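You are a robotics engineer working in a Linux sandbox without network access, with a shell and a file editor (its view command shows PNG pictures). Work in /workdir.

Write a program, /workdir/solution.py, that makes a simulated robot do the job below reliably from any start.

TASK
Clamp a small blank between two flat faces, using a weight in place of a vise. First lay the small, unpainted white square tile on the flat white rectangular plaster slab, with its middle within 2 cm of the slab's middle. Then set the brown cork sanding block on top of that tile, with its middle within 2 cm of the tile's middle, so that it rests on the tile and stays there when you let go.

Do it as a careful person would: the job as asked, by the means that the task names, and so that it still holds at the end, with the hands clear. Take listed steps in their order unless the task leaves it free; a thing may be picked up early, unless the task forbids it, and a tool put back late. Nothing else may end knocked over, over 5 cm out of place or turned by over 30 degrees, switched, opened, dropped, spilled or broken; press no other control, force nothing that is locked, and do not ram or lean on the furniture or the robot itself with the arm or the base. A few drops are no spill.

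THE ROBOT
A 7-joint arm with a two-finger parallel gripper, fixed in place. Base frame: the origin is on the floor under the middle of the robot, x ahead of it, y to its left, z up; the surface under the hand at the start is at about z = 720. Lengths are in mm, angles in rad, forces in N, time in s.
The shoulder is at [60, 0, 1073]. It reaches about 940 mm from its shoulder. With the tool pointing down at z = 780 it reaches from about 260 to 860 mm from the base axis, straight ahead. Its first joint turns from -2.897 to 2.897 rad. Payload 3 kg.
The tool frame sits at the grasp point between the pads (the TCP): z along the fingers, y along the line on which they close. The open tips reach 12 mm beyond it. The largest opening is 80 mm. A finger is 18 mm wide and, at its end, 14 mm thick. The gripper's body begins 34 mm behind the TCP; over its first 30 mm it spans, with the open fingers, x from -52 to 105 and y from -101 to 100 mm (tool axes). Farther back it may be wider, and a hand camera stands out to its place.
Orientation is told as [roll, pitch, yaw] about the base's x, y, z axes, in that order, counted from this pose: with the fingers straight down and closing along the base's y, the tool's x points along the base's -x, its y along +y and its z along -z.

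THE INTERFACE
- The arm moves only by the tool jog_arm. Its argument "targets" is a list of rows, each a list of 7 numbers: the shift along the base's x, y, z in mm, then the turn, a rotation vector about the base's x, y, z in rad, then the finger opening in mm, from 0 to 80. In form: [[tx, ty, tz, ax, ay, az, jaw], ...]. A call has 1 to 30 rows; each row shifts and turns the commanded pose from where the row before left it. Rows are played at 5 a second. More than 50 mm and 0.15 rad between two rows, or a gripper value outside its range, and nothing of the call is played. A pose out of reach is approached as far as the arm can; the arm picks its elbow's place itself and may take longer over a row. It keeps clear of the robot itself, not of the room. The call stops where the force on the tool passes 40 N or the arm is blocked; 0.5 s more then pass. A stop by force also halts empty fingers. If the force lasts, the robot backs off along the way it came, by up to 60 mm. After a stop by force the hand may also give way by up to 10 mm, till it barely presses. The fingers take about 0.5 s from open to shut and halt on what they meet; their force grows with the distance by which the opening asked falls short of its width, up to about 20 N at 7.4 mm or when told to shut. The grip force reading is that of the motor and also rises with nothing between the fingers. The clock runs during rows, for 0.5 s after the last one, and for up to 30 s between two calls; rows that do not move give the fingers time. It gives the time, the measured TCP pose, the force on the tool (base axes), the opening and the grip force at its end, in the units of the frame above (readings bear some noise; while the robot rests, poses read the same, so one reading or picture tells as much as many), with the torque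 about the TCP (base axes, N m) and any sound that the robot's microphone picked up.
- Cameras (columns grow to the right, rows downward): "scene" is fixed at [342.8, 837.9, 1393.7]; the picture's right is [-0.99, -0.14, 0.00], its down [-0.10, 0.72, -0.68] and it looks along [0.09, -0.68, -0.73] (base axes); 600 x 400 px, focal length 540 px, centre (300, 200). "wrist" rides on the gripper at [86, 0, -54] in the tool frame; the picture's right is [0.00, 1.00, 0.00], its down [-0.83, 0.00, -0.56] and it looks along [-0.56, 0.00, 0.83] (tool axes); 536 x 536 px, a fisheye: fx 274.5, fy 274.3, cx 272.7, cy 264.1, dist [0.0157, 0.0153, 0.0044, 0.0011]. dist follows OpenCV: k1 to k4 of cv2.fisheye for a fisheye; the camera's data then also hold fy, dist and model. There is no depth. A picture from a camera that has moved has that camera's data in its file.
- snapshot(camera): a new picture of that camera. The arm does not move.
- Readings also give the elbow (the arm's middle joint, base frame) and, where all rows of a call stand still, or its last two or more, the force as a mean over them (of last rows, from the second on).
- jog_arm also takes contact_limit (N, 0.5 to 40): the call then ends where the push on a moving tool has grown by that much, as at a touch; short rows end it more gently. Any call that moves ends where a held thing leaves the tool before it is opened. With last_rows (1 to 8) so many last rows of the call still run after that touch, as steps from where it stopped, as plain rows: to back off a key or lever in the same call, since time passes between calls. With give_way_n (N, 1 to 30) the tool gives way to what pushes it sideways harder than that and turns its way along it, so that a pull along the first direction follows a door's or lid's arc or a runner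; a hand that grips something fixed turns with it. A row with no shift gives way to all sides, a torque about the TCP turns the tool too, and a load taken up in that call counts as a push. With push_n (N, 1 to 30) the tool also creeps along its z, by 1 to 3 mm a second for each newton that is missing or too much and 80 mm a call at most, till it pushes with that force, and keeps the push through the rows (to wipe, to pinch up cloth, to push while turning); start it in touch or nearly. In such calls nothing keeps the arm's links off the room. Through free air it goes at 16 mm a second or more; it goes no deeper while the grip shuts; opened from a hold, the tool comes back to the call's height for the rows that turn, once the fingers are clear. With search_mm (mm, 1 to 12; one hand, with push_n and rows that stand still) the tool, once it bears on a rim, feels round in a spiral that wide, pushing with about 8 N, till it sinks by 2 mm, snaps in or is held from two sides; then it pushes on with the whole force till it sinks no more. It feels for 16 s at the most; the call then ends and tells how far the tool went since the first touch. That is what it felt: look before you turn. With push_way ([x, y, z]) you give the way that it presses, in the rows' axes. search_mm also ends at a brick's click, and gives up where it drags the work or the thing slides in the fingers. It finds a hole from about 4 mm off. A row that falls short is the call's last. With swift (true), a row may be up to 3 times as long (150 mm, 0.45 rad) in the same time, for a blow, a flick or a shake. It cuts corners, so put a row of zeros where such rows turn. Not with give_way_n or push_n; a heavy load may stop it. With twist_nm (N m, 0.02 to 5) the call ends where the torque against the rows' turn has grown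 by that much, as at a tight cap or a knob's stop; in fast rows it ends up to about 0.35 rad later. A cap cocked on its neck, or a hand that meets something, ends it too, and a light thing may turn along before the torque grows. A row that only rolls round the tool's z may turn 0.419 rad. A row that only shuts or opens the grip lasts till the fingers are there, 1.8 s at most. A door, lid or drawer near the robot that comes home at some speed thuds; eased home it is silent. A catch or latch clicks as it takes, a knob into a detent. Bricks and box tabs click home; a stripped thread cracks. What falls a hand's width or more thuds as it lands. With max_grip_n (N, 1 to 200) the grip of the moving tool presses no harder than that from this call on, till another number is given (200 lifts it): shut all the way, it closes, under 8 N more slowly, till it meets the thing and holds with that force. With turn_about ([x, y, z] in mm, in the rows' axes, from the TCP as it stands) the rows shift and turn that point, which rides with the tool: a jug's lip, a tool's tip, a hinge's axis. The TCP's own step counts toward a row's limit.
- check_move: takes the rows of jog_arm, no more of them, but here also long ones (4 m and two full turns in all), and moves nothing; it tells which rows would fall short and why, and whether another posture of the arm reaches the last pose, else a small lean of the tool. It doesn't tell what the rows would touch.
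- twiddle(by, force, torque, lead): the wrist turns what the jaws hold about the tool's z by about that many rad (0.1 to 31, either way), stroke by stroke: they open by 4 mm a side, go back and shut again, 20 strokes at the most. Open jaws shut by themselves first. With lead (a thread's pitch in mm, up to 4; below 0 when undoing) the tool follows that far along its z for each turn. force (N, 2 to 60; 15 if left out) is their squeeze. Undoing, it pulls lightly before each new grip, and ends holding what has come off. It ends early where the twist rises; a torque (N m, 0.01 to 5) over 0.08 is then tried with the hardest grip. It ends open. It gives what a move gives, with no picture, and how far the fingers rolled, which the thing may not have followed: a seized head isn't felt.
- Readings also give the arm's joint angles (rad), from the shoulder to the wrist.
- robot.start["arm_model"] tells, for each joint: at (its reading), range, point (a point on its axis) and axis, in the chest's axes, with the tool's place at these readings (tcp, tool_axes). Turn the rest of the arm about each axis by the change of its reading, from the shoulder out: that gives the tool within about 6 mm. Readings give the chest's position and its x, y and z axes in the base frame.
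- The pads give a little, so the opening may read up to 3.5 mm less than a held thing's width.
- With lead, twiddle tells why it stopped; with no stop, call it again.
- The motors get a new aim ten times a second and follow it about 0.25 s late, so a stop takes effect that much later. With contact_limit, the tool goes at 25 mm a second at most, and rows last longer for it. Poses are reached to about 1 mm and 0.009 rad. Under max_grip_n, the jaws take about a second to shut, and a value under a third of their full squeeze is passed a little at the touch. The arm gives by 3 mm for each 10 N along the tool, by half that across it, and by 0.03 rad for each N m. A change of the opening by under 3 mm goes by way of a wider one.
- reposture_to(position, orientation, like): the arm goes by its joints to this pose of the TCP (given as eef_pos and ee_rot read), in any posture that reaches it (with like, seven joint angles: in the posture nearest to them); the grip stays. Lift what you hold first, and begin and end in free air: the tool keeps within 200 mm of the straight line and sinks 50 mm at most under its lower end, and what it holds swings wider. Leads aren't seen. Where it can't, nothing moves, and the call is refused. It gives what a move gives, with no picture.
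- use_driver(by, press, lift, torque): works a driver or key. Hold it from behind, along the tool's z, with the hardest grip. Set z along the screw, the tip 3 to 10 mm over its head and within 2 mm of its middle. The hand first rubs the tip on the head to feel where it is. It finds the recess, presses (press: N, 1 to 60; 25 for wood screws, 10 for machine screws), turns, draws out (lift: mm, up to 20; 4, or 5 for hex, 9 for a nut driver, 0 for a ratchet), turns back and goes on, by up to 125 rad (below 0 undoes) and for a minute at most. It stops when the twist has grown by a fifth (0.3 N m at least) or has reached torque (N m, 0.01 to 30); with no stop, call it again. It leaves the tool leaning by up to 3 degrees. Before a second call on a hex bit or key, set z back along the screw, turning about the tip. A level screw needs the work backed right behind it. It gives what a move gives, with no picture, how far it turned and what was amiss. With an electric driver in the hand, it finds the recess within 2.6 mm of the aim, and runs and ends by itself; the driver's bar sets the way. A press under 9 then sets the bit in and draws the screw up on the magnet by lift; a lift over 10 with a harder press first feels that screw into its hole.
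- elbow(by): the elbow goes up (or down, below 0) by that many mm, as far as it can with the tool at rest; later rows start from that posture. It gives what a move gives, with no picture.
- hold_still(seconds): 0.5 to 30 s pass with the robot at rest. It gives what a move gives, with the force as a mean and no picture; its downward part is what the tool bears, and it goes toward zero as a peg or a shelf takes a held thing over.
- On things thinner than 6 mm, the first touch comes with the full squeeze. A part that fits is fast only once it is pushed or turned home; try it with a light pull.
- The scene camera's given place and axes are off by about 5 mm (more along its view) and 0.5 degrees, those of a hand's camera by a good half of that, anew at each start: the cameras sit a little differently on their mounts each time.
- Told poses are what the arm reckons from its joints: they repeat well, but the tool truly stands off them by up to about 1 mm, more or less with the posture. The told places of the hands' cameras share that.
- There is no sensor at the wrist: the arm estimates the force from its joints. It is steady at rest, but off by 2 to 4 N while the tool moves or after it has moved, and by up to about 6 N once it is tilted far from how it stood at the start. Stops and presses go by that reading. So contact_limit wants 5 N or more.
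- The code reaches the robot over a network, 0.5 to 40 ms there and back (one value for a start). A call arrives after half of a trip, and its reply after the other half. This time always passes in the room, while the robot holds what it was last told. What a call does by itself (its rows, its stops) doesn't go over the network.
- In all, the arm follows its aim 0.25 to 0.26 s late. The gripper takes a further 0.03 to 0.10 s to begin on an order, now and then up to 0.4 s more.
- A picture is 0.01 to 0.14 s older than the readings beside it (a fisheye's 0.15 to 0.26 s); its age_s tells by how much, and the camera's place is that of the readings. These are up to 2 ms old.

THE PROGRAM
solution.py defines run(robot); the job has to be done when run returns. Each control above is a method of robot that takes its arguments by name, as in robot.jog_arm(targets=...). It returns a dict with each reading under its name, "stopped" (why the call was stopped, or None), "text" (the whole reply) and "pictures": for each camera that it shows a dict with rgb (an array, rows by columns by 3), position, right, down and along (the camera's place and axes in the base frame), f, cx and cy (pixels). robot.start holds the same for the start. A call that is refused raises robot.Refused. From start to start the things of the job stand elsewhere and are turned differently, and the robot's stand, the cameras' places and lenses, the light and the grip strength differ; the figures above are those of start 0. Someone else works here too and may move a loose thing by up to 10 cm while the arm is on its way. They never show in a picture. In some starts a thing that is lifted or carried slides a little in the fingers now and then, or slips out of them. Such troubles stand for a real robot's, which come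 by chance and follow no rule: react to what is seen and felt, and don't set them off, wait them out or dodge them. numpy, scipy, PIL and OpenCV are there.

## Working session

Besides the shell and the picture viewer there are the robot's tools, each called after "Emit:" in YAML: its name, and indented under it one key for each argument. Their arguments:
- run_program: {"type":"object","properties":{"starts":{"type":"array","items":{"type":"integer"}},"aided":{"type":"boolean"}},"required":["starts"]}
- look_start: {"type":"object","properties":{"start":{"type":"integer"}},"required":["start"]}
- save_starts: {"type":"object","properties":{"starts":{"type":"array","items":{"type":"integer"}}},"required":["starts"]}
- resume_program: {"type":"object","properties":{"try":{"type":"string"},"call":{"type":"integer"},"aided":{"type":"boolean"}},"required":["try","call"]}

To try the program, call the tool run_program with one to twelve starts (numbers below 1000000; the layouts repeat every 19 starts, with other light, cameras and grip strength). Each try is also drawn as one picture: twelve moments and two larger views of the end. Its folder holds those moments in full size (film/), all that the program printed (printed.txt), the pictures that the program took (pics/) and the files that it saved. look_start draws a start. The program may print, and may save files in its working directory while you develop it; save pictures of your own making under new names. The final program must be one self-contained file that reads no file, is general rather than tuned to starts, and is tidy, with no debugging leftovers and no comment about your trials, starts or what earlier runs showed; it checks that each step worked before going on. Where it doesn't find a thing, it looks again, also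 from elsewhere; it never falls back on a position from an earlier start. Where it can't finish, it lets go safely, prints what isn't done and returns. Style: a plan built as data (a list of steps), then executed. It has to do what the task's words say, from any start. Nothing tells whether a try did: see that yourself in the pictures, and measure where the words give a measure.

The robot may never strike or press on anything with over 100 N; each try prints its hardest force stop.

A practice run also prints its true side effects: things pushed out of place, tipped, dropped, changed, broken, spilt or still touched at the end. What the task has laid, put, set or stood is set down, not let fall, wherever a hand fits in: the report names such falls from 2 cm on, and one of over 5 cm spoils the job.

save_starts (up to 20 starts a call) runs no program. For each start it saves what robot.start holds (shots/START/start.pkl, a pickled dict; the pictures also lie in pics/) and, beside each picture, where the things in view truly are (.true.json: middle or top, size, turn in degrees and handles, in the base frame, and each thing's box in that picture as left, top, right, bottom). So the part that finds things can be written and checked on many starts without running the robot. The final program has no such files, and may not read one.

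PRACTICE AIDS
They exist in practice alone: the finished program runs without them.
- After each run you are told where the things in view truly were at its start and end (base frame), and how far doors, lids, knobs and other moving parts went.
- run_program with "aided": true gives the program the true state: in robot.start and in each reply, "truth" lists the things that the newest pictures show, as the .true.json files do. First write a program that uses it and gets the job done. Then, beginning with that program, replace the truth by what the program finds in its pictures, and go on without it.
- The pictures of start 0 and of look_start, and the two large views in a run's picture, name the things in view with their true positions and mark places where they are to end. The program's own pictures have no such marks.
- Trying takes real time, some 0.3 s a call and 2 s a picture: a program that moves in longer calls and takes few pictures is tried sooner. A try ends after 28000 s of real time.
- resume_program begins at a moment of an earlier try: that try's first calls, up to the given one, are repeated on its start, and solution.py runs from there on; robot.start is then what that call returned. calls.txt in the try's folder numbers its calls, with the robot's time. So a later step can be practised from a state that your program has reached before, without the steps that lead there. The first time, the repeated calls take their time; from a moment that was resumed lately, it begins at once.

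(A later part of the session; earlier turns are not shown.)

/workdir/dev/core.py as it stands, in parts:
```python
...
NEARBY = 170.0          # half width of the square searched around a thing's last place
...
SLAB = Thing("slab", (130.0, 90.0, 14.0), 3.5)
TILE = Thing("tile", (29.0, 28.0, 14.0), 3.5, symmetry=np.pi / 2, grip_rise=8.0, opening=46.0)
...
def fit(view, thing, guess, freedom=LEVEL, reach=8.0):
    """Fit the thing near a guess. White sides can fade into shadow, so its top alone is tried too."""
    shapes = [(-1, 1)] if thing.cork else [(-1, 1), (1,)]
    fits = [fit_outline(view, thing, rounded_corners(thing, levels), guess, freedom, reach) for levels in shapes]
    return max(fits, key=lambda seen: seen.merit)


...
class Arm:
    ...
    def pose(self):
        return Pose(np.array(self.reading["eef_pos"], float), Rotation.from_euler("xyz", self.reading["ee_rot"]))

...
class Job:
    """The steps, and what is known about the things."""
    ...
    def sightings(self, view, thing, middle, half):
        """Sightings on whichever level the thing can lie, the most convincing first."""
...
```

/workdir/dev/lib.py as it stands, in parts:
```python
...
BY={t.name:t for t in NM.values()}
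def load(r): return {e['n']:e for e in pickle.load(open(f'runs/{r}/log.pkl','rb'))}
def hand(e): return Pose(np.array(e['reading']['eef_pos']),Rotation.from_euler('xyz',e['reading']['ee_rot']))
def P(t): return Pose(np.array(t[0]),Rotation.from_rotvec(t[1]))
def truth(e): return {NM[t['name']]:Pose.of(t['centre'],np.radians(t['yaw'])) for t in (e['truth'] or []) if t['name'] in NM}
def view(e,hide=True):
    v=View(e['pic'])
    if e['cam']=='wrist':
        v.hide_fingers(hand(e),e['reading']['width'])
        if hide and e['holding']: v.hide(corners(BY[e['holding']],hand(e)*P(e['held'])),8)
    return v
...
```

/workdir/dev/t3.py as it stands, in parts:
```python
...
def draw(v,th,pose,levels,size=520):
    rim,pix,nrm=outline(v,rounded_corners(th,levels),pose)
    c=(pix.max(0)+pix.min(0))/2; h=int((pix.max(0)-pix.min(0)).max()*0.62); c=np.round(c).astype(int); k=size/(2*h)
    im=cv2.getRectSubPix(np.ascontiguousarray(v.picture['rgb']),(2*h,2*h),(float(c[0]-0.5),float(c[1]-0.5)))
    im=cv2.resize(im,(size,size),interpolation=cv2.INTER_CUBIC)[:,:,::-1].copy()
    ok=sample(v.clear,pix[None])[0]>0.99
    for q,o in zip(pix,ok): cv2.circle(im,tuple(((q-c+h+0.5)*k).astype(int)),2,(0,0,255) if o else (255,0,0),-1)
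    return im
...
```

Emit:
run_program:
  starts: [0,2,3,6,15,8]
  aided: true

```text
start 0: the program ran to its end; ended at 95 s after 58 calls; force stops 0; side effects: none; picture: runs/004_start0/film.png
truly, at the start (base frame, mm): blank tile middle [680.0, 281.0, 727.0], turned -138.0 degrees; plaster plaque middle [550.0, 447.0, 727.0], turned 38.0 degrees; sanding block middle [373.0, 305.0, 735.0], turned 125.0 degrees; casting tray middle [651.0, 56.0, 732.0], turned 45.0 degrees; paint pot cap middle [693.0, 509.0, 757.0], turned 45.0 degrees; paint pot middle [693.0, 509.0, 740.0], turned 45.0 degrees; blank dish middle [807.0, 196.0, 734.0], turned 51.0 degrees; paint pot cap middle [764.0, 530.0, 757.0], turned 75.0 degrees; paint pot middle [764.0, 530.0, 740.0], turned 75.0 degrees
truly, at the end (base frame, mm): plaster plaque middle [550.0, 448.0, 727.0], turned 38.0 degrees; sanding block middle [554.0, 449.0, 763.0], turned -142.0 degrees; paint pot cap middle [693.0, 509.0, 757.0], turned 45.0 degrees; paint pot middle [693.0, 509.0, 740.0], turned 45.0 degrees; paint pot cap middle [764.0, 530.0, 757.0], turned 75.0 degrees; paint pot middle [764.0, 530.0, 740.0], turned 75.0 degrees; blank dish middle [807.0, 196.0, 734.0], turned 51.0 degrees; flattened carton middle [917.0, 382.0, 722.0], turned 45.0 degrees; casting tray middle [651.0, 56.0, 732.0], turned 45.0 degrees; newspaper middle [954.0, 394.0, 726.0], its own corners [[921.0, 286.0, 724.0], [1066.0, 408.0, 722.0], [985.0, 503.0, 729.0], [868.0, 358.0, 756.0]], 94% lying open
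 moved [ 1.5 -0.5 -0.3] inhand [ 0.   0.5 -7.3] [-0.  -0.2  0.4] s1.00 v0.75 c0.44 err [-0.6 -2.4 -2.7] -0.2 truetilt 0
    fit slab_unmoved slab: moved [-4.5 -1.1 -0.3] inhand [-55.   -4.2 -88.8] [-179.9    0.2   -0.6] s1.00 v0.64 c0.77 err [-0.4 -1.6 -1.8] -0.1 truetilt 0
    see tile: [552.9 446.5 739.6] y38 t0.0 s0.99 v1.00 c0.16 err [-0.1 -1.5 -1.4] 0.1 truetilt 0
  #49 t83.3 place/move/follow rows4 [552.6, 446.9, 806.6] [0.003, -0.012, -2.482] w61.8 F[-1.4, -0.5, -0.9] q4,6,7 [1.712, 0.761, -2.8]  
  #50 t84.2 place/move/follow rows2 [552.9, 447.5, 791.7] [0.007, -0.004, -2.484] w61.8 F[0.4, 0.6, 1.3] q4,6,7 [1.707, 0.731, -2.786]  
  #51 t88.4 place/lower/follow rows21 [552.4, 446.2, 768.0] [0.007, -0.003, -2.482] w61.8 F[-0.3, 0.5, 3.2] q4,6,7 [1.693, 0.698, -2.775] STOP stopped in row 18: the force on the tool changed by as much as was asked; the commanded po 
  #52 t89.8 place/lower/follow rows6 [552.6, 447.3, 768.2] [0.002, -0.01, -2.482] w61.8 F[-1.7, 0.4, 2.7] q4,6,7 [1.682, 0.712, -2.782] STOP stopped in row 4: the force on the tool changed by as much as was asked; the commanded pos 
  #53 snap wrist place/seated/look/snapshot
    fit measure_held block: moved [0.3 0.2 0.1] inhand [-0.3  0.5 -7.2] [-0.1 -0.1  0.6] s1.00 v0.75 c0.44 err [-0.9 -2.  -3.1] -0.3 truetilt 0
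    fit measure_held block: moved [0.3 0.2 0.1] inhand [-0.3  0.5 -7.2] [-0.1 -0.1  0.6] s1.00 v0.75 c0.44 err [-0.9 -2.  -3. ] -0.3 truetilt 0
    fit measure_held block: moved [0.3 0.2 0.1] inhand [-0.3  0.5 -7.2] [-0.1 -0.1  0.5] s1.00 v0.75 c0.44 err [-0.9 -2.  -3. ] -0.3 truetilt 0
    fit slab_unmoved slab: moved [-4.7 -1.4 -0.5] inhand [  3.4  -0.3 -43.2] [-1.799e+02  1.000e-01 -6.000e-01] s1.00 v0.36 c0.65 err [-0.6 -2.9 -2. ] -0.1 truetilt 0
  #54 t91.2 place/let_go/open/follow rows3 [552.5, 447.2, 768.0] [0.002, -0.01, -2.482] w79.7 F[-0.7, 0.7, 2.0] q4,6,7 [1.682, 0.71, -2.78]  
  #55 t92.8 place/let_go/rise/move/follow rows5 [552.3, 446.6, 849.3] [0.002, -0.01, -2.482] w79.7 F[-1.5, -0.3, -1.3] q4,6,7 [1.728, 0.824, -2.812]  
  #57 t95.2 check/find/hover/move/follow rows2 [553.1, 447.2, 850.5] [-0.002, 0.002, -2.482] w79.7 F[-1.3, 0.1, -0.5] q4,6,7 [1.737, 0.806, -2.812]  
  #58 snap wrist check/find/look/snapshot
    see block: [553.2 446.9 759.7] y38 t1.1 s1.00 v1.00 c0.47 err [-0.8 -2.1 -3.3] -0.3 truetilt 0 | [553.2 446.9 759.7] y38 t1.1 s1.00 v1.00 c0.47
The block rests on the tile, 0 mm from its middle.
Done: the tile is clamped between the slab and the block.

start 2: the program ran to its end; ended at 77 s after 46 calls; force stops 0; side effects: none; picture: runs/004_start2/film.png
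truly, at the start (base frame, mm): blank tile middle [404.0, -148.0, 727.0], turned -87.0 degrees; plaster plaque middle [645.0, -67.0, 727.0], turned -112.0 degrees; sanding block middle [510.0, -157.0, 735.0], turned 80.0 degrees
truly, at the end (base frame, mm): plaster plaque middle [645.0, -67.0, 727.0], turned -112.0 degrees; sanding block middle [645.0, -64.0, 763.0], turned 68.0 degrees; paint pot cap middle [800.0, -180.0, 757.0], turned 0.0 degrees; paint pot middle [800.0, -180.0, 740.0], turned 0.0 degrees; paint pot cap middle [865.0, -215.0, 757.0], turned 30.0 degrees; paint pot middle [865.0, -215.0, 740.0], turned 30.0 degrees; paint pot cap middle [920.0, -160.0, 757.0], turned 60.0 degrees; paint pot middle [920.0, -160.0, 740.0], turned 60.0 degrees; paint pot cap middle [990.0, -200.0, 757.0], turned 90.0 degrees; paint pot middle [990.0, -200.0, 740.0], turned 90.0 degrees
tilt 0
    fit measure_held block: moved [ 0.5  0.6 -0.4] inhand [ 1.   3.7 -8.7] [0.5 0.1 0.3] s1.00 v0.77 c0.49 err [-3.3  1.2 -3.8] 0.4 truetilt 0
    fit slab_unmoved slab: moved [-4.1 -1.6 -0.5] inhand [-68.5   5.9 -91.7] [ 0.5  0.1 -0. ] s1.00 v0.51 c0.79 err [-3.4  1.6 -2.8] 0.4 truetilt 0
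    see tile: [641.9 -62.5 741.9] y69 t0.0 s0.93 v1.00 c0.20 err [-3.1  1.5  0.9] 0.6 truetilt 0
  #37 t65.0 place/move/follow rows5 [645.2, -65.6, 808.8] [0.005, -0.002, 1.185] w61.6 F[0.2, 0.7, 0.0] q4,6,7 [2.059, 0.55, -1.222]  
  #38 t66.0 place/move/follow rows2 [644.7, -63.8, 792.0] [-0.005, -0.007, 1.196] w61.6 F[0.9, 1.4, 0.1] q4,6,7 [2.061, 0.503, -1.222]  
  #39 t70.6 place/lower/follow rows21 [645.1, -65.3, 768.5] [0.002, -0.002, 1.178] w61.6 F[-0.5, 0.6, -0.1] q4,6,7 [2.037, 0.478, -1.204] STOP stopped in row 21: the force on the tool changed by as much as was asked; the commanded po 
  #40 t72.0 place/lower/follow rows5 [645.1, -65.3, 768.5] [0.004, -0.002, 1.187] w61.6 F[-0.8, 0.5, -0.9] q4,6,7 [2.037, 0.48, -1.21] STOP stopped in row 4: the force on the tool changed by as much as was asked; the commanded pos 
  #41 snap wrist place/seated/look/snapshot
    fit measure_held block: moved [-0.3 -0.2  0.2] inhand [ 0.7  3.8 -8.4] [ 0.5  0.2 -0.1] s1.00 v0.76 c0.48 err [-3.2  0.8 -2.9] 0.5 truetilt 0
    fit measure_held block: moved [-0.3 -0.2  0.3] inhand [ 0.7  3.8 -8.4] [ 0.5  0.2 -0.2] s1.00 v0.76 c0.48 err [-3.2  0.8 -2.9] 0.5 truetilt 0
    fit measure_held block: moved [-0.3 -0.2  0.2] inhand [ 0.7  3.8 -8.4] [ 0.5  0.2 -0.1] s1.00 v0.76 c0.48 err [-3.2  0.8 -2.9] 0.5 truetilt 0
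    fit slab_unmoved slab: moved [-4.5 -2.8 -0.6] inhand [ -2.8   2.9 -44.4] [ 0.4 -0.2  0.1] s1.00 v0.39 c0.70 err [-3.8  0.4 -2.9] 0.5 truetilt 0
  #42 t73.4 place/let_go/open/follow rows3 [645.1, -65.3, 768.5] [0.004, -0.002, 1.187] w79.6 F[-0.7, 1.0, -2.4] q4,6,7 [2.037, 0.48, -1.21]  
  #43 t74.9 place/let_go/rise/move/follow rows5 [644.6, -64.7, 850.2] [0.0, -0.003, 1.187] w79.6 F[-0.6, -1.1, -0.1] q4,6,7 [2.079, 0.618, -1.23]  
  #45 t77.3 check/find/hover/move/follow rows2 [642.4, -63.3, 849.6] [0.0, -0.003, 1.187] w79.6 F[0.8, -1.2, -1.1] q4,6,7 [2.087, 0.614, -1.229]  
  #46 snap wrist check/find/look/snapshot
    see block: [642.  -62.9 759.5] y68 t1.2 s1.00 v1.00 c0.48 err [-3.   1.1 -3.5] 0.3 truetilt 0 | [642.  -63.  759.5] y68 t1.1 s1.00 v1.00 c0.48
The block rests on the tile, 0 mm from its middle.
Done: the tile is clamped between the slab and the block.

start 3: the program ran to its end; ended at 303 s after 133 calls; force stops 0; side effects: none; picture: runs/004_start3/film.png
truly, at the start (base frame, mm): blank tile middle [511.0, 71.0, 727.0], turned 170.0 degrees; plaster plaque middle [723.0, 311.0, 727.0], turned 60.0 degrees; sanding block middle [443.0, 289.0, 735.0], turned 125.0 degrees
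truly, at the end (base frame, mm): blank tile middle [724.0, 308.0, 741.0], turned 150.0 degrees; plaster plaque middle [723.0, 311.0, 727.0], turned 60.0 degrees; sanding block middle [443.0, 289.0, 735.0], turned 125.0 degrees; paint pot cap middle [764.0, 438.0, 757.0], turned 45.0 degrees; paint pot middle [764.0, 438.0, 740.0], turned 45.0 degrees; paint pot cap middle [834.0, 459.0, 757.0], turned 75.0 degrees; paint pot middle [834.0, 459.0, 740.0], turned 75.0 degrees; blank dish middle [878.0, 125.0, 734.0], turned 51.0 degrees; paint pot cap middle [835.0, 537.0, 757.0], turned 105.0 degrees; paint pot middle [835.0, 537.0, 740.0], turned 105.0 degrees; flattened carton middle [988.0, 312.0, 722.0], turned 45.0 degrees; newspaper middle [1025.0, 323.0, 726.0], its own corners [[991.0, 215.0, 724.0], [1136.0, 338.0, 722.0], [1056.0, 433.0, 729.0], [938.0, 287.0, 756.0]], 94% lying open; paint pot cap middle [912.0, 558.0, 757.0], turned 135.0 degrees; paint pot middle [912.0, 558.0, 740.0], turned 135.0 degrees; tissue middle [1038.0, 315.0, 725.0], its own corners [[1017.0, 275.0, 725.0], [1081.0, 331.0, 724.0], [1060.0, 355.0, 725.0], [996.0, 299.0, 725.0]], 100% lying open; casting tray middle [721.0, -14.0, 732.0], turned 45.0 degrees
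oach/find/leads/hover/move/follow rows30 [618.2, -115.0, 974.0] [0.0, 0.002, 0.036] w45.9 F[1.5, 0.3, -1.3] q4,6,7 [2.103, 0.862, -0.302]  
  #121 t271.1 pick/approach/find/leads/hover/move/follow rows10 [595.1, -166.1, 980.5] [0.0, 0.0, -0.065] w45.9 F[0.4, -2.7, -2.1] q4,6,7 [2.135, 0.866, -0.295]  
  #122 snap wrist pick/approach/find/leads/look/snapshot
    see tile: 
  #123 snap scene pick/approach/find/leads/snapshot
    see tile: [726.4 309.4 741. ] y59 t0.0 s1.00 v1.00 c0.18 err [ 2.4  1.4 -0. ] -0.7 truetilt 0
  #124 t281.6 pick/approach/find/hover/move/follow rows28 [725.6, 309.8, 851.1] [-0.004, 0.002, 1.869] w45.9 F[0.7, -3.1, 0.3] q4,6,7 [1.382, 0.92, -1.391]  
  #125 snap wrist pick/approach/find/look/snapshot
    fit slab_unmoved slab: moved [-2.3  6.4 -0.6] inhand [   5.2    2.  -129. ] [-47.1   0.3   0.1] s1.00 v1.00 c0.66 err [-0.2  3.1 -4.9] -0.1 truetilt 0
    see tile: [726.1 310.6 741. ] y58 t0.0 s0.72 v1.00 c0.10 err [ 2.1  2.6 -0. ] -1.8 truetilt 0
  #126 t288.7 pick/approach/find/leads/hover/move/follow rows30 [215.5, 539.7, 978.2] [-0.002, 0.004, 2.728] w45.9 F[0.9, -1.3, -0.6] q4,6,7 [2.131, 0.862, -1.358]  
  #127 t289.7 pick/approach/find/leads/hover/move/follow rows2 [209.8, 539.6, 979.3] [-0.002, 0.004, 2.737] w45.9 F[0.2, 0.5, -1.3] q4,6,7 [2.136, 0.864, -1.358]  
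  #128 snap wrist pick/approach/find/leads/look/snapshot
    see tile: 
  #129 snap scene pick/approach/find/leads/snapshot
    see tile: [726.4 309.5 741. ] y60 t0.0 s1.00 v1.00 c0.16 err [ 2.4  1.5 -0. ] -0.4 truetilt 0
  #130 t300.1 pick/approach/find/hover/move/follow rows30 [722.6, 314.2, 850.5] [0.005, -0.005, 0.697] w45.9 F[-0.5, -0.9, 1.3] q4,6,7 [1.389, 0.916, -0.304]  
  #131 t301.1 pick/approach/find/hover/move/follow rows2 [726.7, 309.6, 849.4] [0.005, -0.006, 0.674] w45.9 F[1.7, -0.9, 0.7] q4,6,7 [1.379, 0.922, -0.291]  
  #132 snap wrist pick/approach/find/look/snapshot
    fit slab_unmoved slab: moved [-0.5  3.8 -1.2] inhand [  -1.3    2.1 -128. ] [21.3 -0.1  0.5] s1.00 v1.00 c0.66 err [ 1.6  0.4 -5.6] -0.0 truetilt 0
    see tile: [725.1 308.7 740.8] y58 t0.0 s0.68 v1.00 c0.11 err [ 1.1  0.7 -0.2] -1.7 truetilt 0
Could not pick up the tile: the tile is nowhere to be seen.
  #133 t302.8 free_hand/let_go/open/follow rows3 [726.9, 309.6, 849.9] [0.005, -0.006, 0.674] w45.9 F[2.9, -1.3, 2.4] q4,6,7 [1.379, 0.92, -0.291]  
Not done: pick up the tile; lay the tile on the slab; check the tile; pick up the block; set the block on the tile; check the block.

start 6: the program ran to its end; ended at 147 s after 76 calls; force stops 0; side effects: none; picture: runs/004_start6/film.png
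truly, at the start (base frame, mm): blank tile middle [296.0, 768.0, 727.0], turned 95.0 degrees; plaster plaque middle [117.0, 773.0, 727.0], turned -17.0 degrees; sanding block middle [331.0, 428.0, 735.0], turned 170.0 degrees; casting tray middle [520.0, 450.0, 732.0], turned 90.0 degrees; paint pot cap middle [230.0, 800.0, 757.0], turned 90.0 degrees
truly, at the end (base frame, mm): plaster plaque middle [117.0, 773.0, 727.0], turned -17.0 degrees; sanding block middle [117.0, 769.0, 763.0], turned 163.0 degrees; paint pot cap middle [230.0, 800.0, 757.0], turned 90.0 degrees; paint pot middle [230.0, 800.0, 740.0], turned 90.0 degrees; paint pot cap middle [265.0, 865.0, 757.0], turned 120.0 degrees; paint pot cap middle [210.0, 920.0, 757.0], turned 150.0 degrees; paint pot middle [265.0, 865.0, 740.0], turned 120.0 degrees; paint pot middle [210.0, 920.0, 740.0], turned 150.0 degrees; paint pot cap middle [250.0, 990.0, 757.0], turned -180.0 degrees; paint pot middle [250.0, 990.0, 740.0], turned -180.0 degrees; flattened carton middle [478.0, 869.0, 722.0], turned 90.0 degrees; blank dish middle [532.0, 659.0, 734.0], turned 96.0 degrees
eld block: moved [-0.   0.2 -0. ] inhand [ 1.1  2.3 -8.1] [0.2 0.5 0.6] s1.00 v0.76 c0.52 err [-2.4 -2.2 -4. ] 0.7 truetilt 0
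    fit slab_unmoved slab: moved [-1.5  1.1 -0.3] inhand [-6.020e+01  1.000e-01 -1.454e+02] [-0.   0.3  0.3] s1.00 v0.75 c0.80 err [-2.5 -2.6 -2.6] 0.4 truetilt 0
    see tile: [114.1 766.5 740.8] y73 t0.0 s0.80 v1.00 c0.19 err [-1.9 -3.5 -0.2] 0.5 truetilt 0
  #67 t134.4 place/move/follow rows5 [115.2, 767.9, 807.8] [-0.009, -0.011, 2.854] w61.4 F[-1.6, 2.5, -0.4] q4,6,7 [1.096, 1.026, -1.154]  
  #68 t135.4 place/move/follow rows2 [116.0, 768.8, 792.4] [-0.009, -0.011, 2.854] w61.4 F[-0.8, 1.6, 0.6] q4,6,7 [1.077, 1.012, -1.157]  
  #69 t139.9 place/lower/follow rows21 [115.4, 768.5, 767.5] [-0.009, -0.011, 2.854] w61.4 F[-1.3, 0.7, 0.7] q4,6,7 [1.045, 0.99, -1.157] STOP stopped in row 20: the force on the tool changed by as much as was asked; the commanded po 
  #70 t141.4 place/lower/follow rows5 [116.3, 768.8, 767.6] [-0.005, -0.002, 2.854] w61.4 F[-1.1, 0.9, 0.7] q4,6,7 [1.037, 1.0, -1.157] STOP stopped in row 5: the force on the tool changed by as much as was asked; the commanded pos 
  #71 snap wrist place/seated/look/snapshot
    fit measure_held block: moved [ 0.2 -0.3  0.2] inhand [ 0.8  2.6 -7.9] [0.2 0.7 0.1] s1.00 v0.75 c0.51 err [-2.2 -2.4 -3.3] 0.7 truetilt 0
    fit measure_held block: moved [ 0.2 -0.3  0.3] inhand [ 0.8  2.6 -7.9] [0.2 0.6 0. ] s1.00 v0.75 c0.51 err [-2.3 -2.4 -3.3] 0.7 truetilt 0
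    fit measure_held block: moved [ 0.2 -0.3  0.2] inhand [ 0.9  2.6 -7.9] [0.2 0.6 0.1] s1.00 v0.75 c0.51 err [-2.3 -2.4 -3.3] 0.7 truetilt 0
    fit slab_unmoved slab: moved [-1.   0.8 -0.8] inhand [  1.6  -0.7 -43.7] [-0.   0.3  0.1] s1.00 v0.38 c0.77 err [-2.  -2.9 -3.1] 0.5 truetilt 0
  #72 t142.9 place/let_go/open/follow rows3 [116.3, 768.9, 767.6] [-0.005, -0.002, 2.854] w79.5 F[-1.0, 1.0, -0.6] q4,6,7 [1.037, 1.0, -1.157]  
  #73 t144.4 place/let_go/rise/move/follow rows5 [116.0, 767.9, 849.7] [-0.005, -0.004, 2.854] w79.5 F[-2.1, 0.9, -0.7] q4,6,7 [1.11, 1.086, -1.157]  
  #75 t146.9 check/find/hover/move/follow rows2 [114.6, 757.8, 849.3] [-0.007, -0.002, 2.854] w79.5 F[-1.8, 2.1, 0.0] q4,6,7 [1.194, 1.049, -1.141]  
  #76 snap wrist check/find/look/snapshot
    see block: [114.5 766.8 759.4] y164 t1.0 s1.00 v1.00 c0.50 err [-2.5 -2.2 -3.6] 0.6 truetilt 0 | [114.5 766.8 759.4] y164 t1.0 s1.00 v1.00 c0.50
The block rests on the tile, 0 mm from its middle.
Done: the tile is clamped between the slab and the block.

start 15: the program ran to its end; ended at 150 s after 89 calls; force stops 0; side effects: none; picture: runs/004_start15/film.png
truly, at the start (base frame, mm): blank tile middle [681.0, 398.0, 727.0], turned 37.0 degrees; plaster plaque middle [655.0, 561.0, 727.0], turned 48.0 degrees; sanding block middle [296.0, 326.0, 735.0], turned 125.0 degrees; paint pot cap middle [728.0, 474.0, 757.0], turned 45.0 degrees; paint pot middle [728.0, 474.0, 740.0], turned 45.0 degrees; casting tray middle [686.0, 21.0, 732.0], turned 45.0 degrees; paint pot cap middle [799.0, 495.0, 757.0], turned 75.0 degrees; paint pot middle [799.0, 495.0, 740.0], turned 75.0 degrees; blank dish middle [843.0, 160.0, 734.0], turned 51.0 degrees
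truly, at the end (base frame, mm): plaster plaque middle [655.0, 561.0, 727.0], turned 48.0 degrees; sanding block middle [655.0, 558.0, 763.0], turned -132.0 degrees; paint pot cap middle [728.0, 474.0, 757.0], turned 45.0 degrees; paint pot middle [728.0, 474.0, 740.0], turned 45.0 degrees; paint pot cap middle [799.0, 495.0, 757.0], turned 75.0 degrees; paint pot cap middle [799.0, 573.0, 757.0], turned 105.0 degrees; paint pot middle [799.0, 495.0, 740.0], turned 75.0 degrees; paint pot middle [799.0, 573.0, 740.0], turned 105.0 degrees; flattened carton middle [953.0, 347.0, 722.0], turned 45.0 degrees; newspaper middle [989.0, 358.0, 726.0], its own corners [[956.0, 250.0, 724.0], [1101.0, 373.0, 722.0], [1021.0, 468.0, 729.0], [903.0, 322.0, 756.0]], 94% lying open; blank dish middle [843.0, 160.0, 734.0], turned 51.0 degrees; tissue middle [1003.0, 351.0, 725.0], its own corners [[981.0, 311.0, 725.0], [1045.0, 366.0, 724.0], [1024.0, 390.0, 725.0], [960.0, 335.0, 725.0]], 100% lying open
3.6   1.7 -11.5] [  0.1   0.1 -12.7] s1.00 v0.72 c0.43 err [ 2.  -1.  -6.2] 0.4 truetilt 1
    fit slab_unmoved slab: moved [ 0.3  0.7 -0.6] inhand [ -36.3   -1.2 -108.8] [1.798e+02 1.000e-01 1.290e+01] s1.00 v0.58 c0.72 err [ 2.3 -0.9 -5.1] 0.2 truetilt 0
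    see tile: [657.4 558.1 740.8] y48 t0.0 s1.00 v0.69 c0.21 err [ 2.4 -0.9 -0.2] 0.2 truetilt 0
  #80 t137.2 place/move/follow rows4 [656.6, 560.6, 812.1] [-0.004, 0.22, -2.307] w61.5 F[0.6, -1.9, -1.5] q4,6,7 [0.984, 0.874, -2.971]  
  #81 t138.1 place/move/follow rows2 [657.2, 559.5, 795.2] [-0.004, 0.22, -2.301] w61.5 F[1.9, -0.4, -0.8] q4,6,7 [0.965, 0.857, -2.985]  
  #82 t143.1 place/lower/follow rows21 [657.0, 560.7, 768.9] [0.0, 0.229, -2.298] w61.5 F[1.3, -1.6, 1.3] q4,6,7 [0.929, 0.826, -2.985] STOP stopped in row 21: the force on the tool changed by as much as was asked; the commanded po 
  #83 t144.5 place/lower/follow rows3 [657.1, 559.6, 769.2] [-0.002, 0.22, -2.307] w61.5 F[0.3, 1.8, 0.1] q4,6,7 [0.922, 0.836, -2.981] STOP stopped in row 3: the force on the tool changed by as much as was asked; the commanded pos 
  #84 snap wrist place/seated/look/snapshot
    fit measure_held block: moved [-0.   0.2 -0. ] inhand [  3.5   1.6 -11.5] [  0.1   0.1 -12.7] s1.00 v0.72 c0.43 err [ 2.6 -1.1 -6.8] -0.1 truetilt 1
    fit measure_held block: moved [-0.   0.2 -0.1] inhand [  3.6   1.6 -11.6] [  0.1   0.2 -12.6] s1.00 v0.72 c0.43 err [ 2.6 -1.1 -6.9] -0.1 truetilt 1
    fit measure_held block: moved [-0.   0.2 -0.1] inhand [  3.6   1.6 -11.6] [  0.1   0.1 -12.6] s1.00 v0.72 c0.43 err [ 2.6 -1.1 -6.9] -0.1 truetilt 1
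    fit slab_unmoved slab: moved [ 0.4  1.5 -0.4] inhand [  9.   -0.5 -46.2] [-179.6   -0.    12.6] s1.00 v0.32 c0.71 err [ 2.5 -0.  -4.9] 0.2 truetilt 0
  #85 t145.8 place/let_go/open/follow rows3 [656.1, 559.2, 769.0] [-0.002, 0.22, -2.307] w79.6 F[1.5, 0.9, -2.1] q4,6,7 [0.932, 0.831, -2.978]  
  #86 t147.3 place/let_go/rise/move/follow rows5 [656.5, 559.2, 849.1] [-0.003, 0.22, -2.309] w79.6 F[1.8, -0.1, -4.7] q4,6,7 [1.03, 0.906, -2.971]  
  #88 t150.2 check/find/hover/move/follow rows4 [615.3, 518.4, 850.9] [-0.002, 0.002, -2.307] w79.6 F[0.3, -0.5, -1.9] q4,6,7 [1.178, 1.096, -2.964]  
  #89 snap wrist check/find/look/snapshot
    see block: [656.5 555.7 756.4] y48 t1.7 s1.00 v1.00 c0.46 err [ 1.5 -2.3 -6.6] -0.2 truetilt 0 | [656.5 555.7 756.3] y48 t1.8 s1.00 v1.00 c0.46
The block rests on the tile, 3 mm from its middle.
Done: the tile is clamped between the slab and the block.

start 8: the program ran to its end; ended at 76 s after 46 calls; force stops 0; side effects: none; picture: runs/004_start8/film.png
truly, at the start (base frame, mm): blank tile middle [642.0, -308.0, 727.0], turned 110.0 degrees; plaster plaque middle [582.0, -56.0, 727.0], turned -24.0 degrees; sanding block middle [319.0, -186.0, 735.0], turned 80.0 degrees
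truly, at the end (base frame, mm): plaster plaque middle [582.0, -56.0, 727.0], turned -24.0 degrees; sanding block middle [585.0, -53.0, 763.0], turned 156.0 degrees; paint pot cap middle [800.0, -180.0, 757.0], turned 0.0 degrees; paint pot middle [800.0, -180.0, 740.0], turned 0.0 degrees; paint pot cap middle [865.0, -215.0, 757.0], turned 30.0 degrees; paint pot middle [865.0, -215.0, 740.0], turned 30.0 degrees; paint pot cap middle [920.0, -160.0, 757.0], turned 60.0 degrees; paint pot middle [920.0, -160.0, 740.0], turned 60.0 degrees; paint pot cap middle [990.0, -200.0, 757.0], turned 90.0 degrees; paint pot middle [990.0, -200.0, 740.0], turned 90.0 degrees
k: moved [ 2.4  1.  -0.3] inhand [ 3.2  3.7 -7.8] [0.3 0.1 1.3] s1.00 v0.76 c0.50 err [ 0.5  3.4 -2.3] -0.1 truetilt 1
    fit slab_unmoved slab: moved [ 0.1 -0.2 -0.3] inhand [-63.2  -2.1 -88.6] [-179.8   -0.    -0.7] s1.00 v0.69 c0.66 err [ 0.4  4.2 -0.8] -0.2 truetilt 0
    see tile: [585.5 -49.3 740.7] y66 t0.0 s0.92 v1.00 c0.17 err [ 0.5  4.7 -0.3] 0.9 truetilt 0
  #37 t64.7 place/move/follow rows4 [581.3, -51.5, 808.4] [0.004, -0.017, -0.427] w61.6 F[-0.7, -0.1, 1.6] q4,6,7 [2.316, 0.403, 0.333]  
  #38 t65.8 place/move/follow rows2 [580.5, -50.9, 789.9] [-0.004, -0.023, -0.419] w61.6 F[-1.1, 1.2, 0.3] q4,6,7 [2.311, 0.36, 0.339]  
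  #39 t69.6 place/lower/follow rows20 [581.1, -51.6, 769.3] [0.003, -0.028, -0.427] w61.6 F[-0.4, 1.5, 1.6] q4,6,7 [2.299, 0.309, 0.339] STOP stopped in row 16: the force on the tool changed by as much as was asked; the commanded po 
  #40 t70.8 place/lower/follow rows6 [581.1, -51.7, 769.1] [0.002, -0.014, -0.428] w61.6 F[-0.7, 1.6, 2.4] q4,6,7 [2.29, 0.328, 0.333] STOP stopped in row 3: the force on the tool changed by as much as was asked; the commanded pos 
  #41 snap wrist place/seated/look/snapshot
    fit measure_held block: moved [-0.1  0.   0.3] inhand [ 3.1  3.7 -7.5] [-0.2  0.   0.8] s1.00 v0.75 c0.49 err [ 0.6  3.3 -2.3] -0.7 truetilt 1
    fit measure_held block: moved [-0.1  0.   0.3] inhand [ 3.1  3.7 -7.5] [-0.2  0.   0.7] s1.00 v0.75 c0.49 err [ 0.6  3.3 -2.3] -0.7 truetilt 1
    fit measure_held block: moved [-0.2  0.   0.4] inhand [ 3.1  3.6 -7.4] [-0.1  0.1  0.9] s1.00 v0.76 c0.49 err [ 0.5  3.3 -2.3] -0.6 truetilt 1
    fit slab_unmoved slab: moved [-0.1 -0.3 -0.4] inhand [  0.5   0.2 -42.9] [-1.797e+02  1.000e-01 -9.000e-01] s0.95 v0.40 c0.40 err [ 0.2  4.1 -0.8] -0.2 truetilt 0
  #42 t72.3 place/let_go/open/follow rows3 [581.2, -51.6, 769.1] [0.002, -0.014, -0.428] w79.4 F[0.0, 1.3, 1.4] q4,6,7 [2.29, 0.328, 0.333]  
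  #43 t73.8 place/let_go/rise/move/follow rows5 [580.7, -51.5, 850.0] [0.002, -0.016, -0.428] w79.4 F[0.3, 2.5, 0.8] q4,6,7 [2.328, 0.496, 0.332]  
  #45 t76.3 check/find/hover/move/follow rows2 [585.4, -49.8, 849.6] [0.002, -0.002, -0.43] w79.4 F[-1.3, 1.6, 1.5] q4,6,7 [2.306, 0.52, 0.33]  
  #46 snap wrist check/find/look/snapshot
    see block: [585.5 -48.9 762. ] y155 t0.9 s1.00 v1.00 c0.48 err [ 0.5  4.1 -1. ] -0.7 truetilt 0 | [585.5 -48.8 762. ] y155 t0.9 s1.00 v1.00 c0.47
The block rests on the tile, 0 mm from its middle.
Done: the tile is clamped between the slab and the block.
```

```bash
cd /workdir && grep -v "^  #.*follow" runs/004_start3/printed.txt | cut -c1-220 | head -60; cat > dev/t5.py <<'EOF'
import sys; sys.path.insert(0,'dev')
from lib import *
from t3 import draw
ims=[]
for a in sys.argv[1:]:
    r,ns=a.split(':'); L=load(r)
    for n in map(int,ns.split(',')):
        e=L[n]; v=view(e); T=truth(e)
        class R: start={}
        j=Job(R); j.known={BY[k]:P(p) for k,p in e['known'].items()}
        j.known[SLAB]=fit(v,SLAB,j.known[SLAB]).pose
        S=j.sightings(v,TILE,hand(e).at[:2],NEARBY)
        x=fit(v,TILE,T[TILE])
        print(r,n,'truth-start',np.round(x.pose.at-T[TILE].at,1),round(x.support,2),round(x.contrast,2),[ (np.round(s.pose.at-T[TILE].at,1),round(s.support,2),round(s.contrast,2)) for s in S[:2]])
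        ims.append(draw(v,TILE,(S[0] if S else x).pose,(1,),400))
while len(ims)%4: ims.append(ims[0]*0)
cv2.imwrite('dev/a.png',np.vstack([np.hstack(ims[i:i+4]) for i in range(0,len(ims),4)]))
EOF
python dev/t5.py 004_start3:125,132 003_start6:35 003_start1:10,21,78 004_start6:66 004_start8:36
```

```text
    see slab: [724.1 310.3 726.9] y60 t0.0 s0.99 v1.00 c0.72 err [ 1.1 -0.7 -0.1] -0.3 truetilt 0
  #2 snap wrist find/look/snapshot
    see slab: [725.8 309.6 722.3] y60 t0.1 s1.00 v1.00 c0.59 err [ 2.8 -1.4 -4.7] -0.1 truetilt 0
    see tile: [511.2  72.  727. ] y78 t0.0 s1.00 v1.00 c0.53 err [ 0.2  1.  -0. ] -1.5 truetilt 0
  #4 snap wrist pick/approach/find/look/snapshot
    fit slab_unmoved slab: moved [ 0.8  1.  -0.1] inhand [ 119.2  298.6 -127.5] [80.5  0.3  0. ] s0.96 v0.72 c0.32 err [ 3.6 -0.4 -4.7] 0.3 truetilt 0
    see tile: [512.9  69.  726.4] y80 t0.0 s1.00 v1.00 c0.42 err [ 1.9 -2.  -0.6] 0.0 truetilt 0
    grasp tile polar [ 4.5813e+02  1.5000e-01  7.3500e+02 -3.3000e-01  0.0000e+00  0.0000e+00] stretch 393 crowd [0.14, 15.21, 0.14, 15.21]
  #6 snap wrist pick/approach/look/snapshot
    fit slab_unmoved slab: moved [-2.6 -0.6  0.3] inhand [ 164.2  273.8 -116.8] [67.8 -0.5  0.1] s1.00 v0.99 c0.34 err [ 0.2 -1.9 -4.3] -2.5 truetilt 0
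    see tile: [512.4  68.9 726.8] y80 t0.0 s0.96 v1.00 c0.38 err [ 1.4 -2.1 -0.2] 0.0 truetilt 0 | [783.8 323.1 741. ] y84 t0.0 s0.75 v1.00 c0.05
Could not pick up the tile: the fingers closed to 0 mm, not on the tile's sides.
  #13 snap wrist pick/approach/find/look/snapshot
    fit slab_unmoved slab: moved [ 0.8  0.4 -0.4] inhand [ 169.2  274.  -127.3] [69.2 -0.1  0.1] s0.94 v1.00 c0.34 err [ 3.6 -1.  -5. ] -0.8 truetilt 0
    see tile: [510.1 -25.5 726.6] y84 t0.0 s0.85 v1.00 c0.36 err [ 2.1  1.5 -0.4] 1.3 truetilt 0
  #15 snap wrist pick/approach/find/look/snapshot
    fit slab_unmoved slab: moved [-1.1  2.3  0. ] inhand [  72.8  393.  -129.4] [83.4  0.2  0.2] s0.73 v0.11 c0.15 err [ 1.8  0.9 -4.7] 1.4 truetilt 0
    see slab: [832.9 155.  727. ] y138 t0.0 s0.72 v0.79 c0.48 err [ 109.9 -156.     0. ] -11.7 truetilt 0
    see tile: [509.8 -29.  726.4] y82 t0.0 s1.00 v1.00 c0.44 err [ 1.8 -2.  -0.6] -0.5 truetilt 0
    grasp tile polar [ 4.5074e+02 -6.0000e-02  7.3500e+02 -7.0000e-02  0.0000e+00  0.0000e+00] stretch 386 crowd [7.57, 23.72, 7.57, 23.72]
  #17 snap wrist pick/approach/look/snapshot
    fit slab_unmoved slab: moved [ 0.5 -0.1 -0. ] inhand [ 169.6  364.4 -114.9] [67.2  0.  -0.2] s0.87 v0.55 c0.42 err [ 3.4 -1.5 -4.7] -0.4 truetilt 0
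    see tile: [510.  -29.5 726.6] y83 t0.0 s1.00 v1.00 c0.48 err [ 2.  -2.5 -0.4] -0.2 truetilt 0 | [775.2 308.4 741.1] y4 t0.0 s0.75 v0.95 c0.05
  #21 snap wrist pick/look/snapshot
  #24 snap wrist place/aim/look/snapshot
    see slab: [725.5 308.1 720.7] y59 t0.0 s1.00 v1.00 c0.69 err [ 2.5 -2.9 -6.3] -0.6 truetilt 0
  #29 snap wrist place/seated/look/snapshot
    fit slab_unmoved slab: moved [ 0.3 -0.4 -0. ] inhand [  0.6  -0.3 -30.7] [89.9 -0.3  0.2] s1.00 v0.70 c0.56 err [ 2.9 -3.3 -6.3] -0.1 truetilt 0
  #34 snap wrist check/find/look/snapshot
    see slab: [725.1 307.7 722.6] y60 t0.0 s1.00 v1.00 c0.59 err [ 2.1 -3.3 -4.4] -0.1 truetilt 0
  #36 snap wrist check/find/look/snapshot
    fit slab_unmoved slab: moved [-1.3  1.1 -0.8] inhand [  -2.9   -0.5 -128.6] [89.9  0.2  0. ] s1.00 v1.00 c0.59 err [ 0.8 -2.2 -5.1] -0.1 truetilt 0
    see tile: 
  #38 snap wrist check/find/leads/look/snapshot
    see tile: [726.3 308.1 740.9] y59 t0.0 s0.72 v1.00 c0.09 err [ 2.3  0.1 -0.1] -0.9 truetilt 0
  #40 snap wrist check/find/look/snapshot
    fit slab_unmoved slab: moved [-0.2  4.3 -0.5] inhand [   0.9    4.9 -128.2] [21.5  0.3  0. ] s1.00 v1.00 c0.66 err [ 1.9  1.  -4.8] -0.1 truetilt 0
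    see tile: [725.9 309.4 740.9] y57 t0.0 s0.70 v1.00 c0.10 err [ 1.9  1.4 -0.1] -2.6 truetilt 0
  #41 snap scene check/find/leads/snapshot
    see tile: [726.7 309.4 741. ] y59 t0.0 s0.93 v1.00 c0.15 err [ 2.7  1.4 -0. ] -1.0 truetilt 0
  #43 snap wrist check/find/look/snapshot
    fit slab_unmoved slab: moved [-2.7  6.1 -0.6] inhand [   6.4    2.3 -128.7] [-47.3  -0.   -0.3] s1.00 v1.00 c0.65 err [-0.7  2.8 -5. ] -0.0 truetilt 0
    see tile: [725.7 310.2 741.1] y58 t0.0 s0.71 v1.00 c0.09 err [1.7 2.2 0.1] -1.5 truetilt 0
  #45 snap wrist check/find/leads/look/snapshot
    see tile: [721.8 309.5 740.9] y57 t0.0 s0.89 v1.00 c0.08 err [-2.2  1.5 -0.1] -2.6 truetilt 0
  #47 snap wrist check/find/look/snapshot
    fit slab_unmoved slab: moved [ 0.5  4.3 -1.2] inhand [   5.8   -1.4 -128.2] [21.1 -0.2 -0.4] s1.00 v1.00 c0.66 err [ 2.5  1.  -5.6] -0.0 truetilt 0
    see tile: [725.9 308.9 740.6] y60 t0.0 s0.71 v1.00 c0.10 err [ 1.9  0.9 -0.4] -0.3 truetilt 0
  #48 snap scene check/find/leads/snapshot
    see tile: [726.6 309.4 741. ] y59 t0.0 s0.94 v1.00 c0.16 err [ 2.6  1.4 -0. ] -1.0 truetilt 0
  #50 snap wrist check/find/look/snapshot
    fit slab_unmoved slab: moved [-2.7  6.2 -0.5] inhand [   4.7    3.6 -127.6] [-47.4  -0.2   0.3] s1.00 v1.00 c0.65 err [-0.6  2.8 -4.9] -0.1 truetilt 0
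    see tile: [725.9 310.3 741.1] y59 t0.0 s0.72 v1.00 c0.10 err [1.9 2.3 0.1] -1.4 truetilt 0
  #52 snap wrist check/find/leads/look/snapshot
    see tile: [945.5 -90.8 727. ] y30 t0.0 s0.73 v1.00 c1.03 err [ 221.5 -398.8  -14. ] -30.2 truetilt 0 | [944.6 -90.8 726.9] y118 t0.0 s0.72 v1.00 c1.03 | [737.3 318.3 741.1] y68 t0.0 s0.67 v1.00 c0.28
  #54 snap wrist check/find/look/snapshot
    fit slab_unmoved slab: moved [0. 0. 0.] inhand [ -36.7  393.  -129.1] [52.  -0.2  0.2] s0.00 v0.00 c0.00 err [ 2.1 -3.3 -4.4] -0.1 truetilt 0
    see slab: 
    see tile: [945.8 -21.2 727. ] y41 t0.0 s0.75 v0.74 c0.96 err [ 221.8 -329.2  -14. ] -18.6 truetilt 0 | [910.8 -37.2 727. ] y23 t0.0 s0.69 v1.00 c0.41
  #56 snap wrist check/find/look/snapshot
004_start3 125 truth-start [ 1.8  2.3 -0.5] 0.9 0.1 [(array([ 2.1,  2.5, -0. ]), np.float64(0.72), np.float32(0.1))]
004_start3 132 truth-start [ 0.8  0.5 -0.6] 0.85 0.11 [(array([ 1.1,  0.7, -0.2]), np.float64(0.68), np.float32(0.11))]
003_start6 35 truth-start [ 1.1  0.4 -0.7] 0.99 0.15 [(array([ 0.6,  1.4, -0.3]), np.float64(0.74), np.float32(0.1))]
003_start1 10 truth-start [0.6 2.  1. ] 1.0 0.75 [(array([ 0.7,  3. , -0. ]), np.float64(0.81), np.float32(0.64))]
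003_start1 21 truth-start [0.3 1.5 0.8] 1.0 0.69 [(array([ 0.6,  2.5, -0.2]), np.float64(0.81), np.float32(0.59))]
003_start1 78 truth-start [ 0.6 -3.1  1.7] 1.0 0.23 [(array([ 0.9, -3.4, -0.6]), np.float64(0.81), np.float32(0.2))]
004_start6 66 truth-start [-1.6 -2.6 -1.2] 1.0 0.2 [(array([-1.9, -3.5, -0.2]), np.float64(0.79), np.float32(0.19)), (array([-38.9, -16.4,  -0. ]), np.float64(0.68), np.float32(0.04))]
004_start8 36 truth-start [ 0.   4.3 -0.8] 0.99 0.17 [(array([ 0.5,  4.7, -0.3]), np.float64(0.92), np.float32(0.17))]
```

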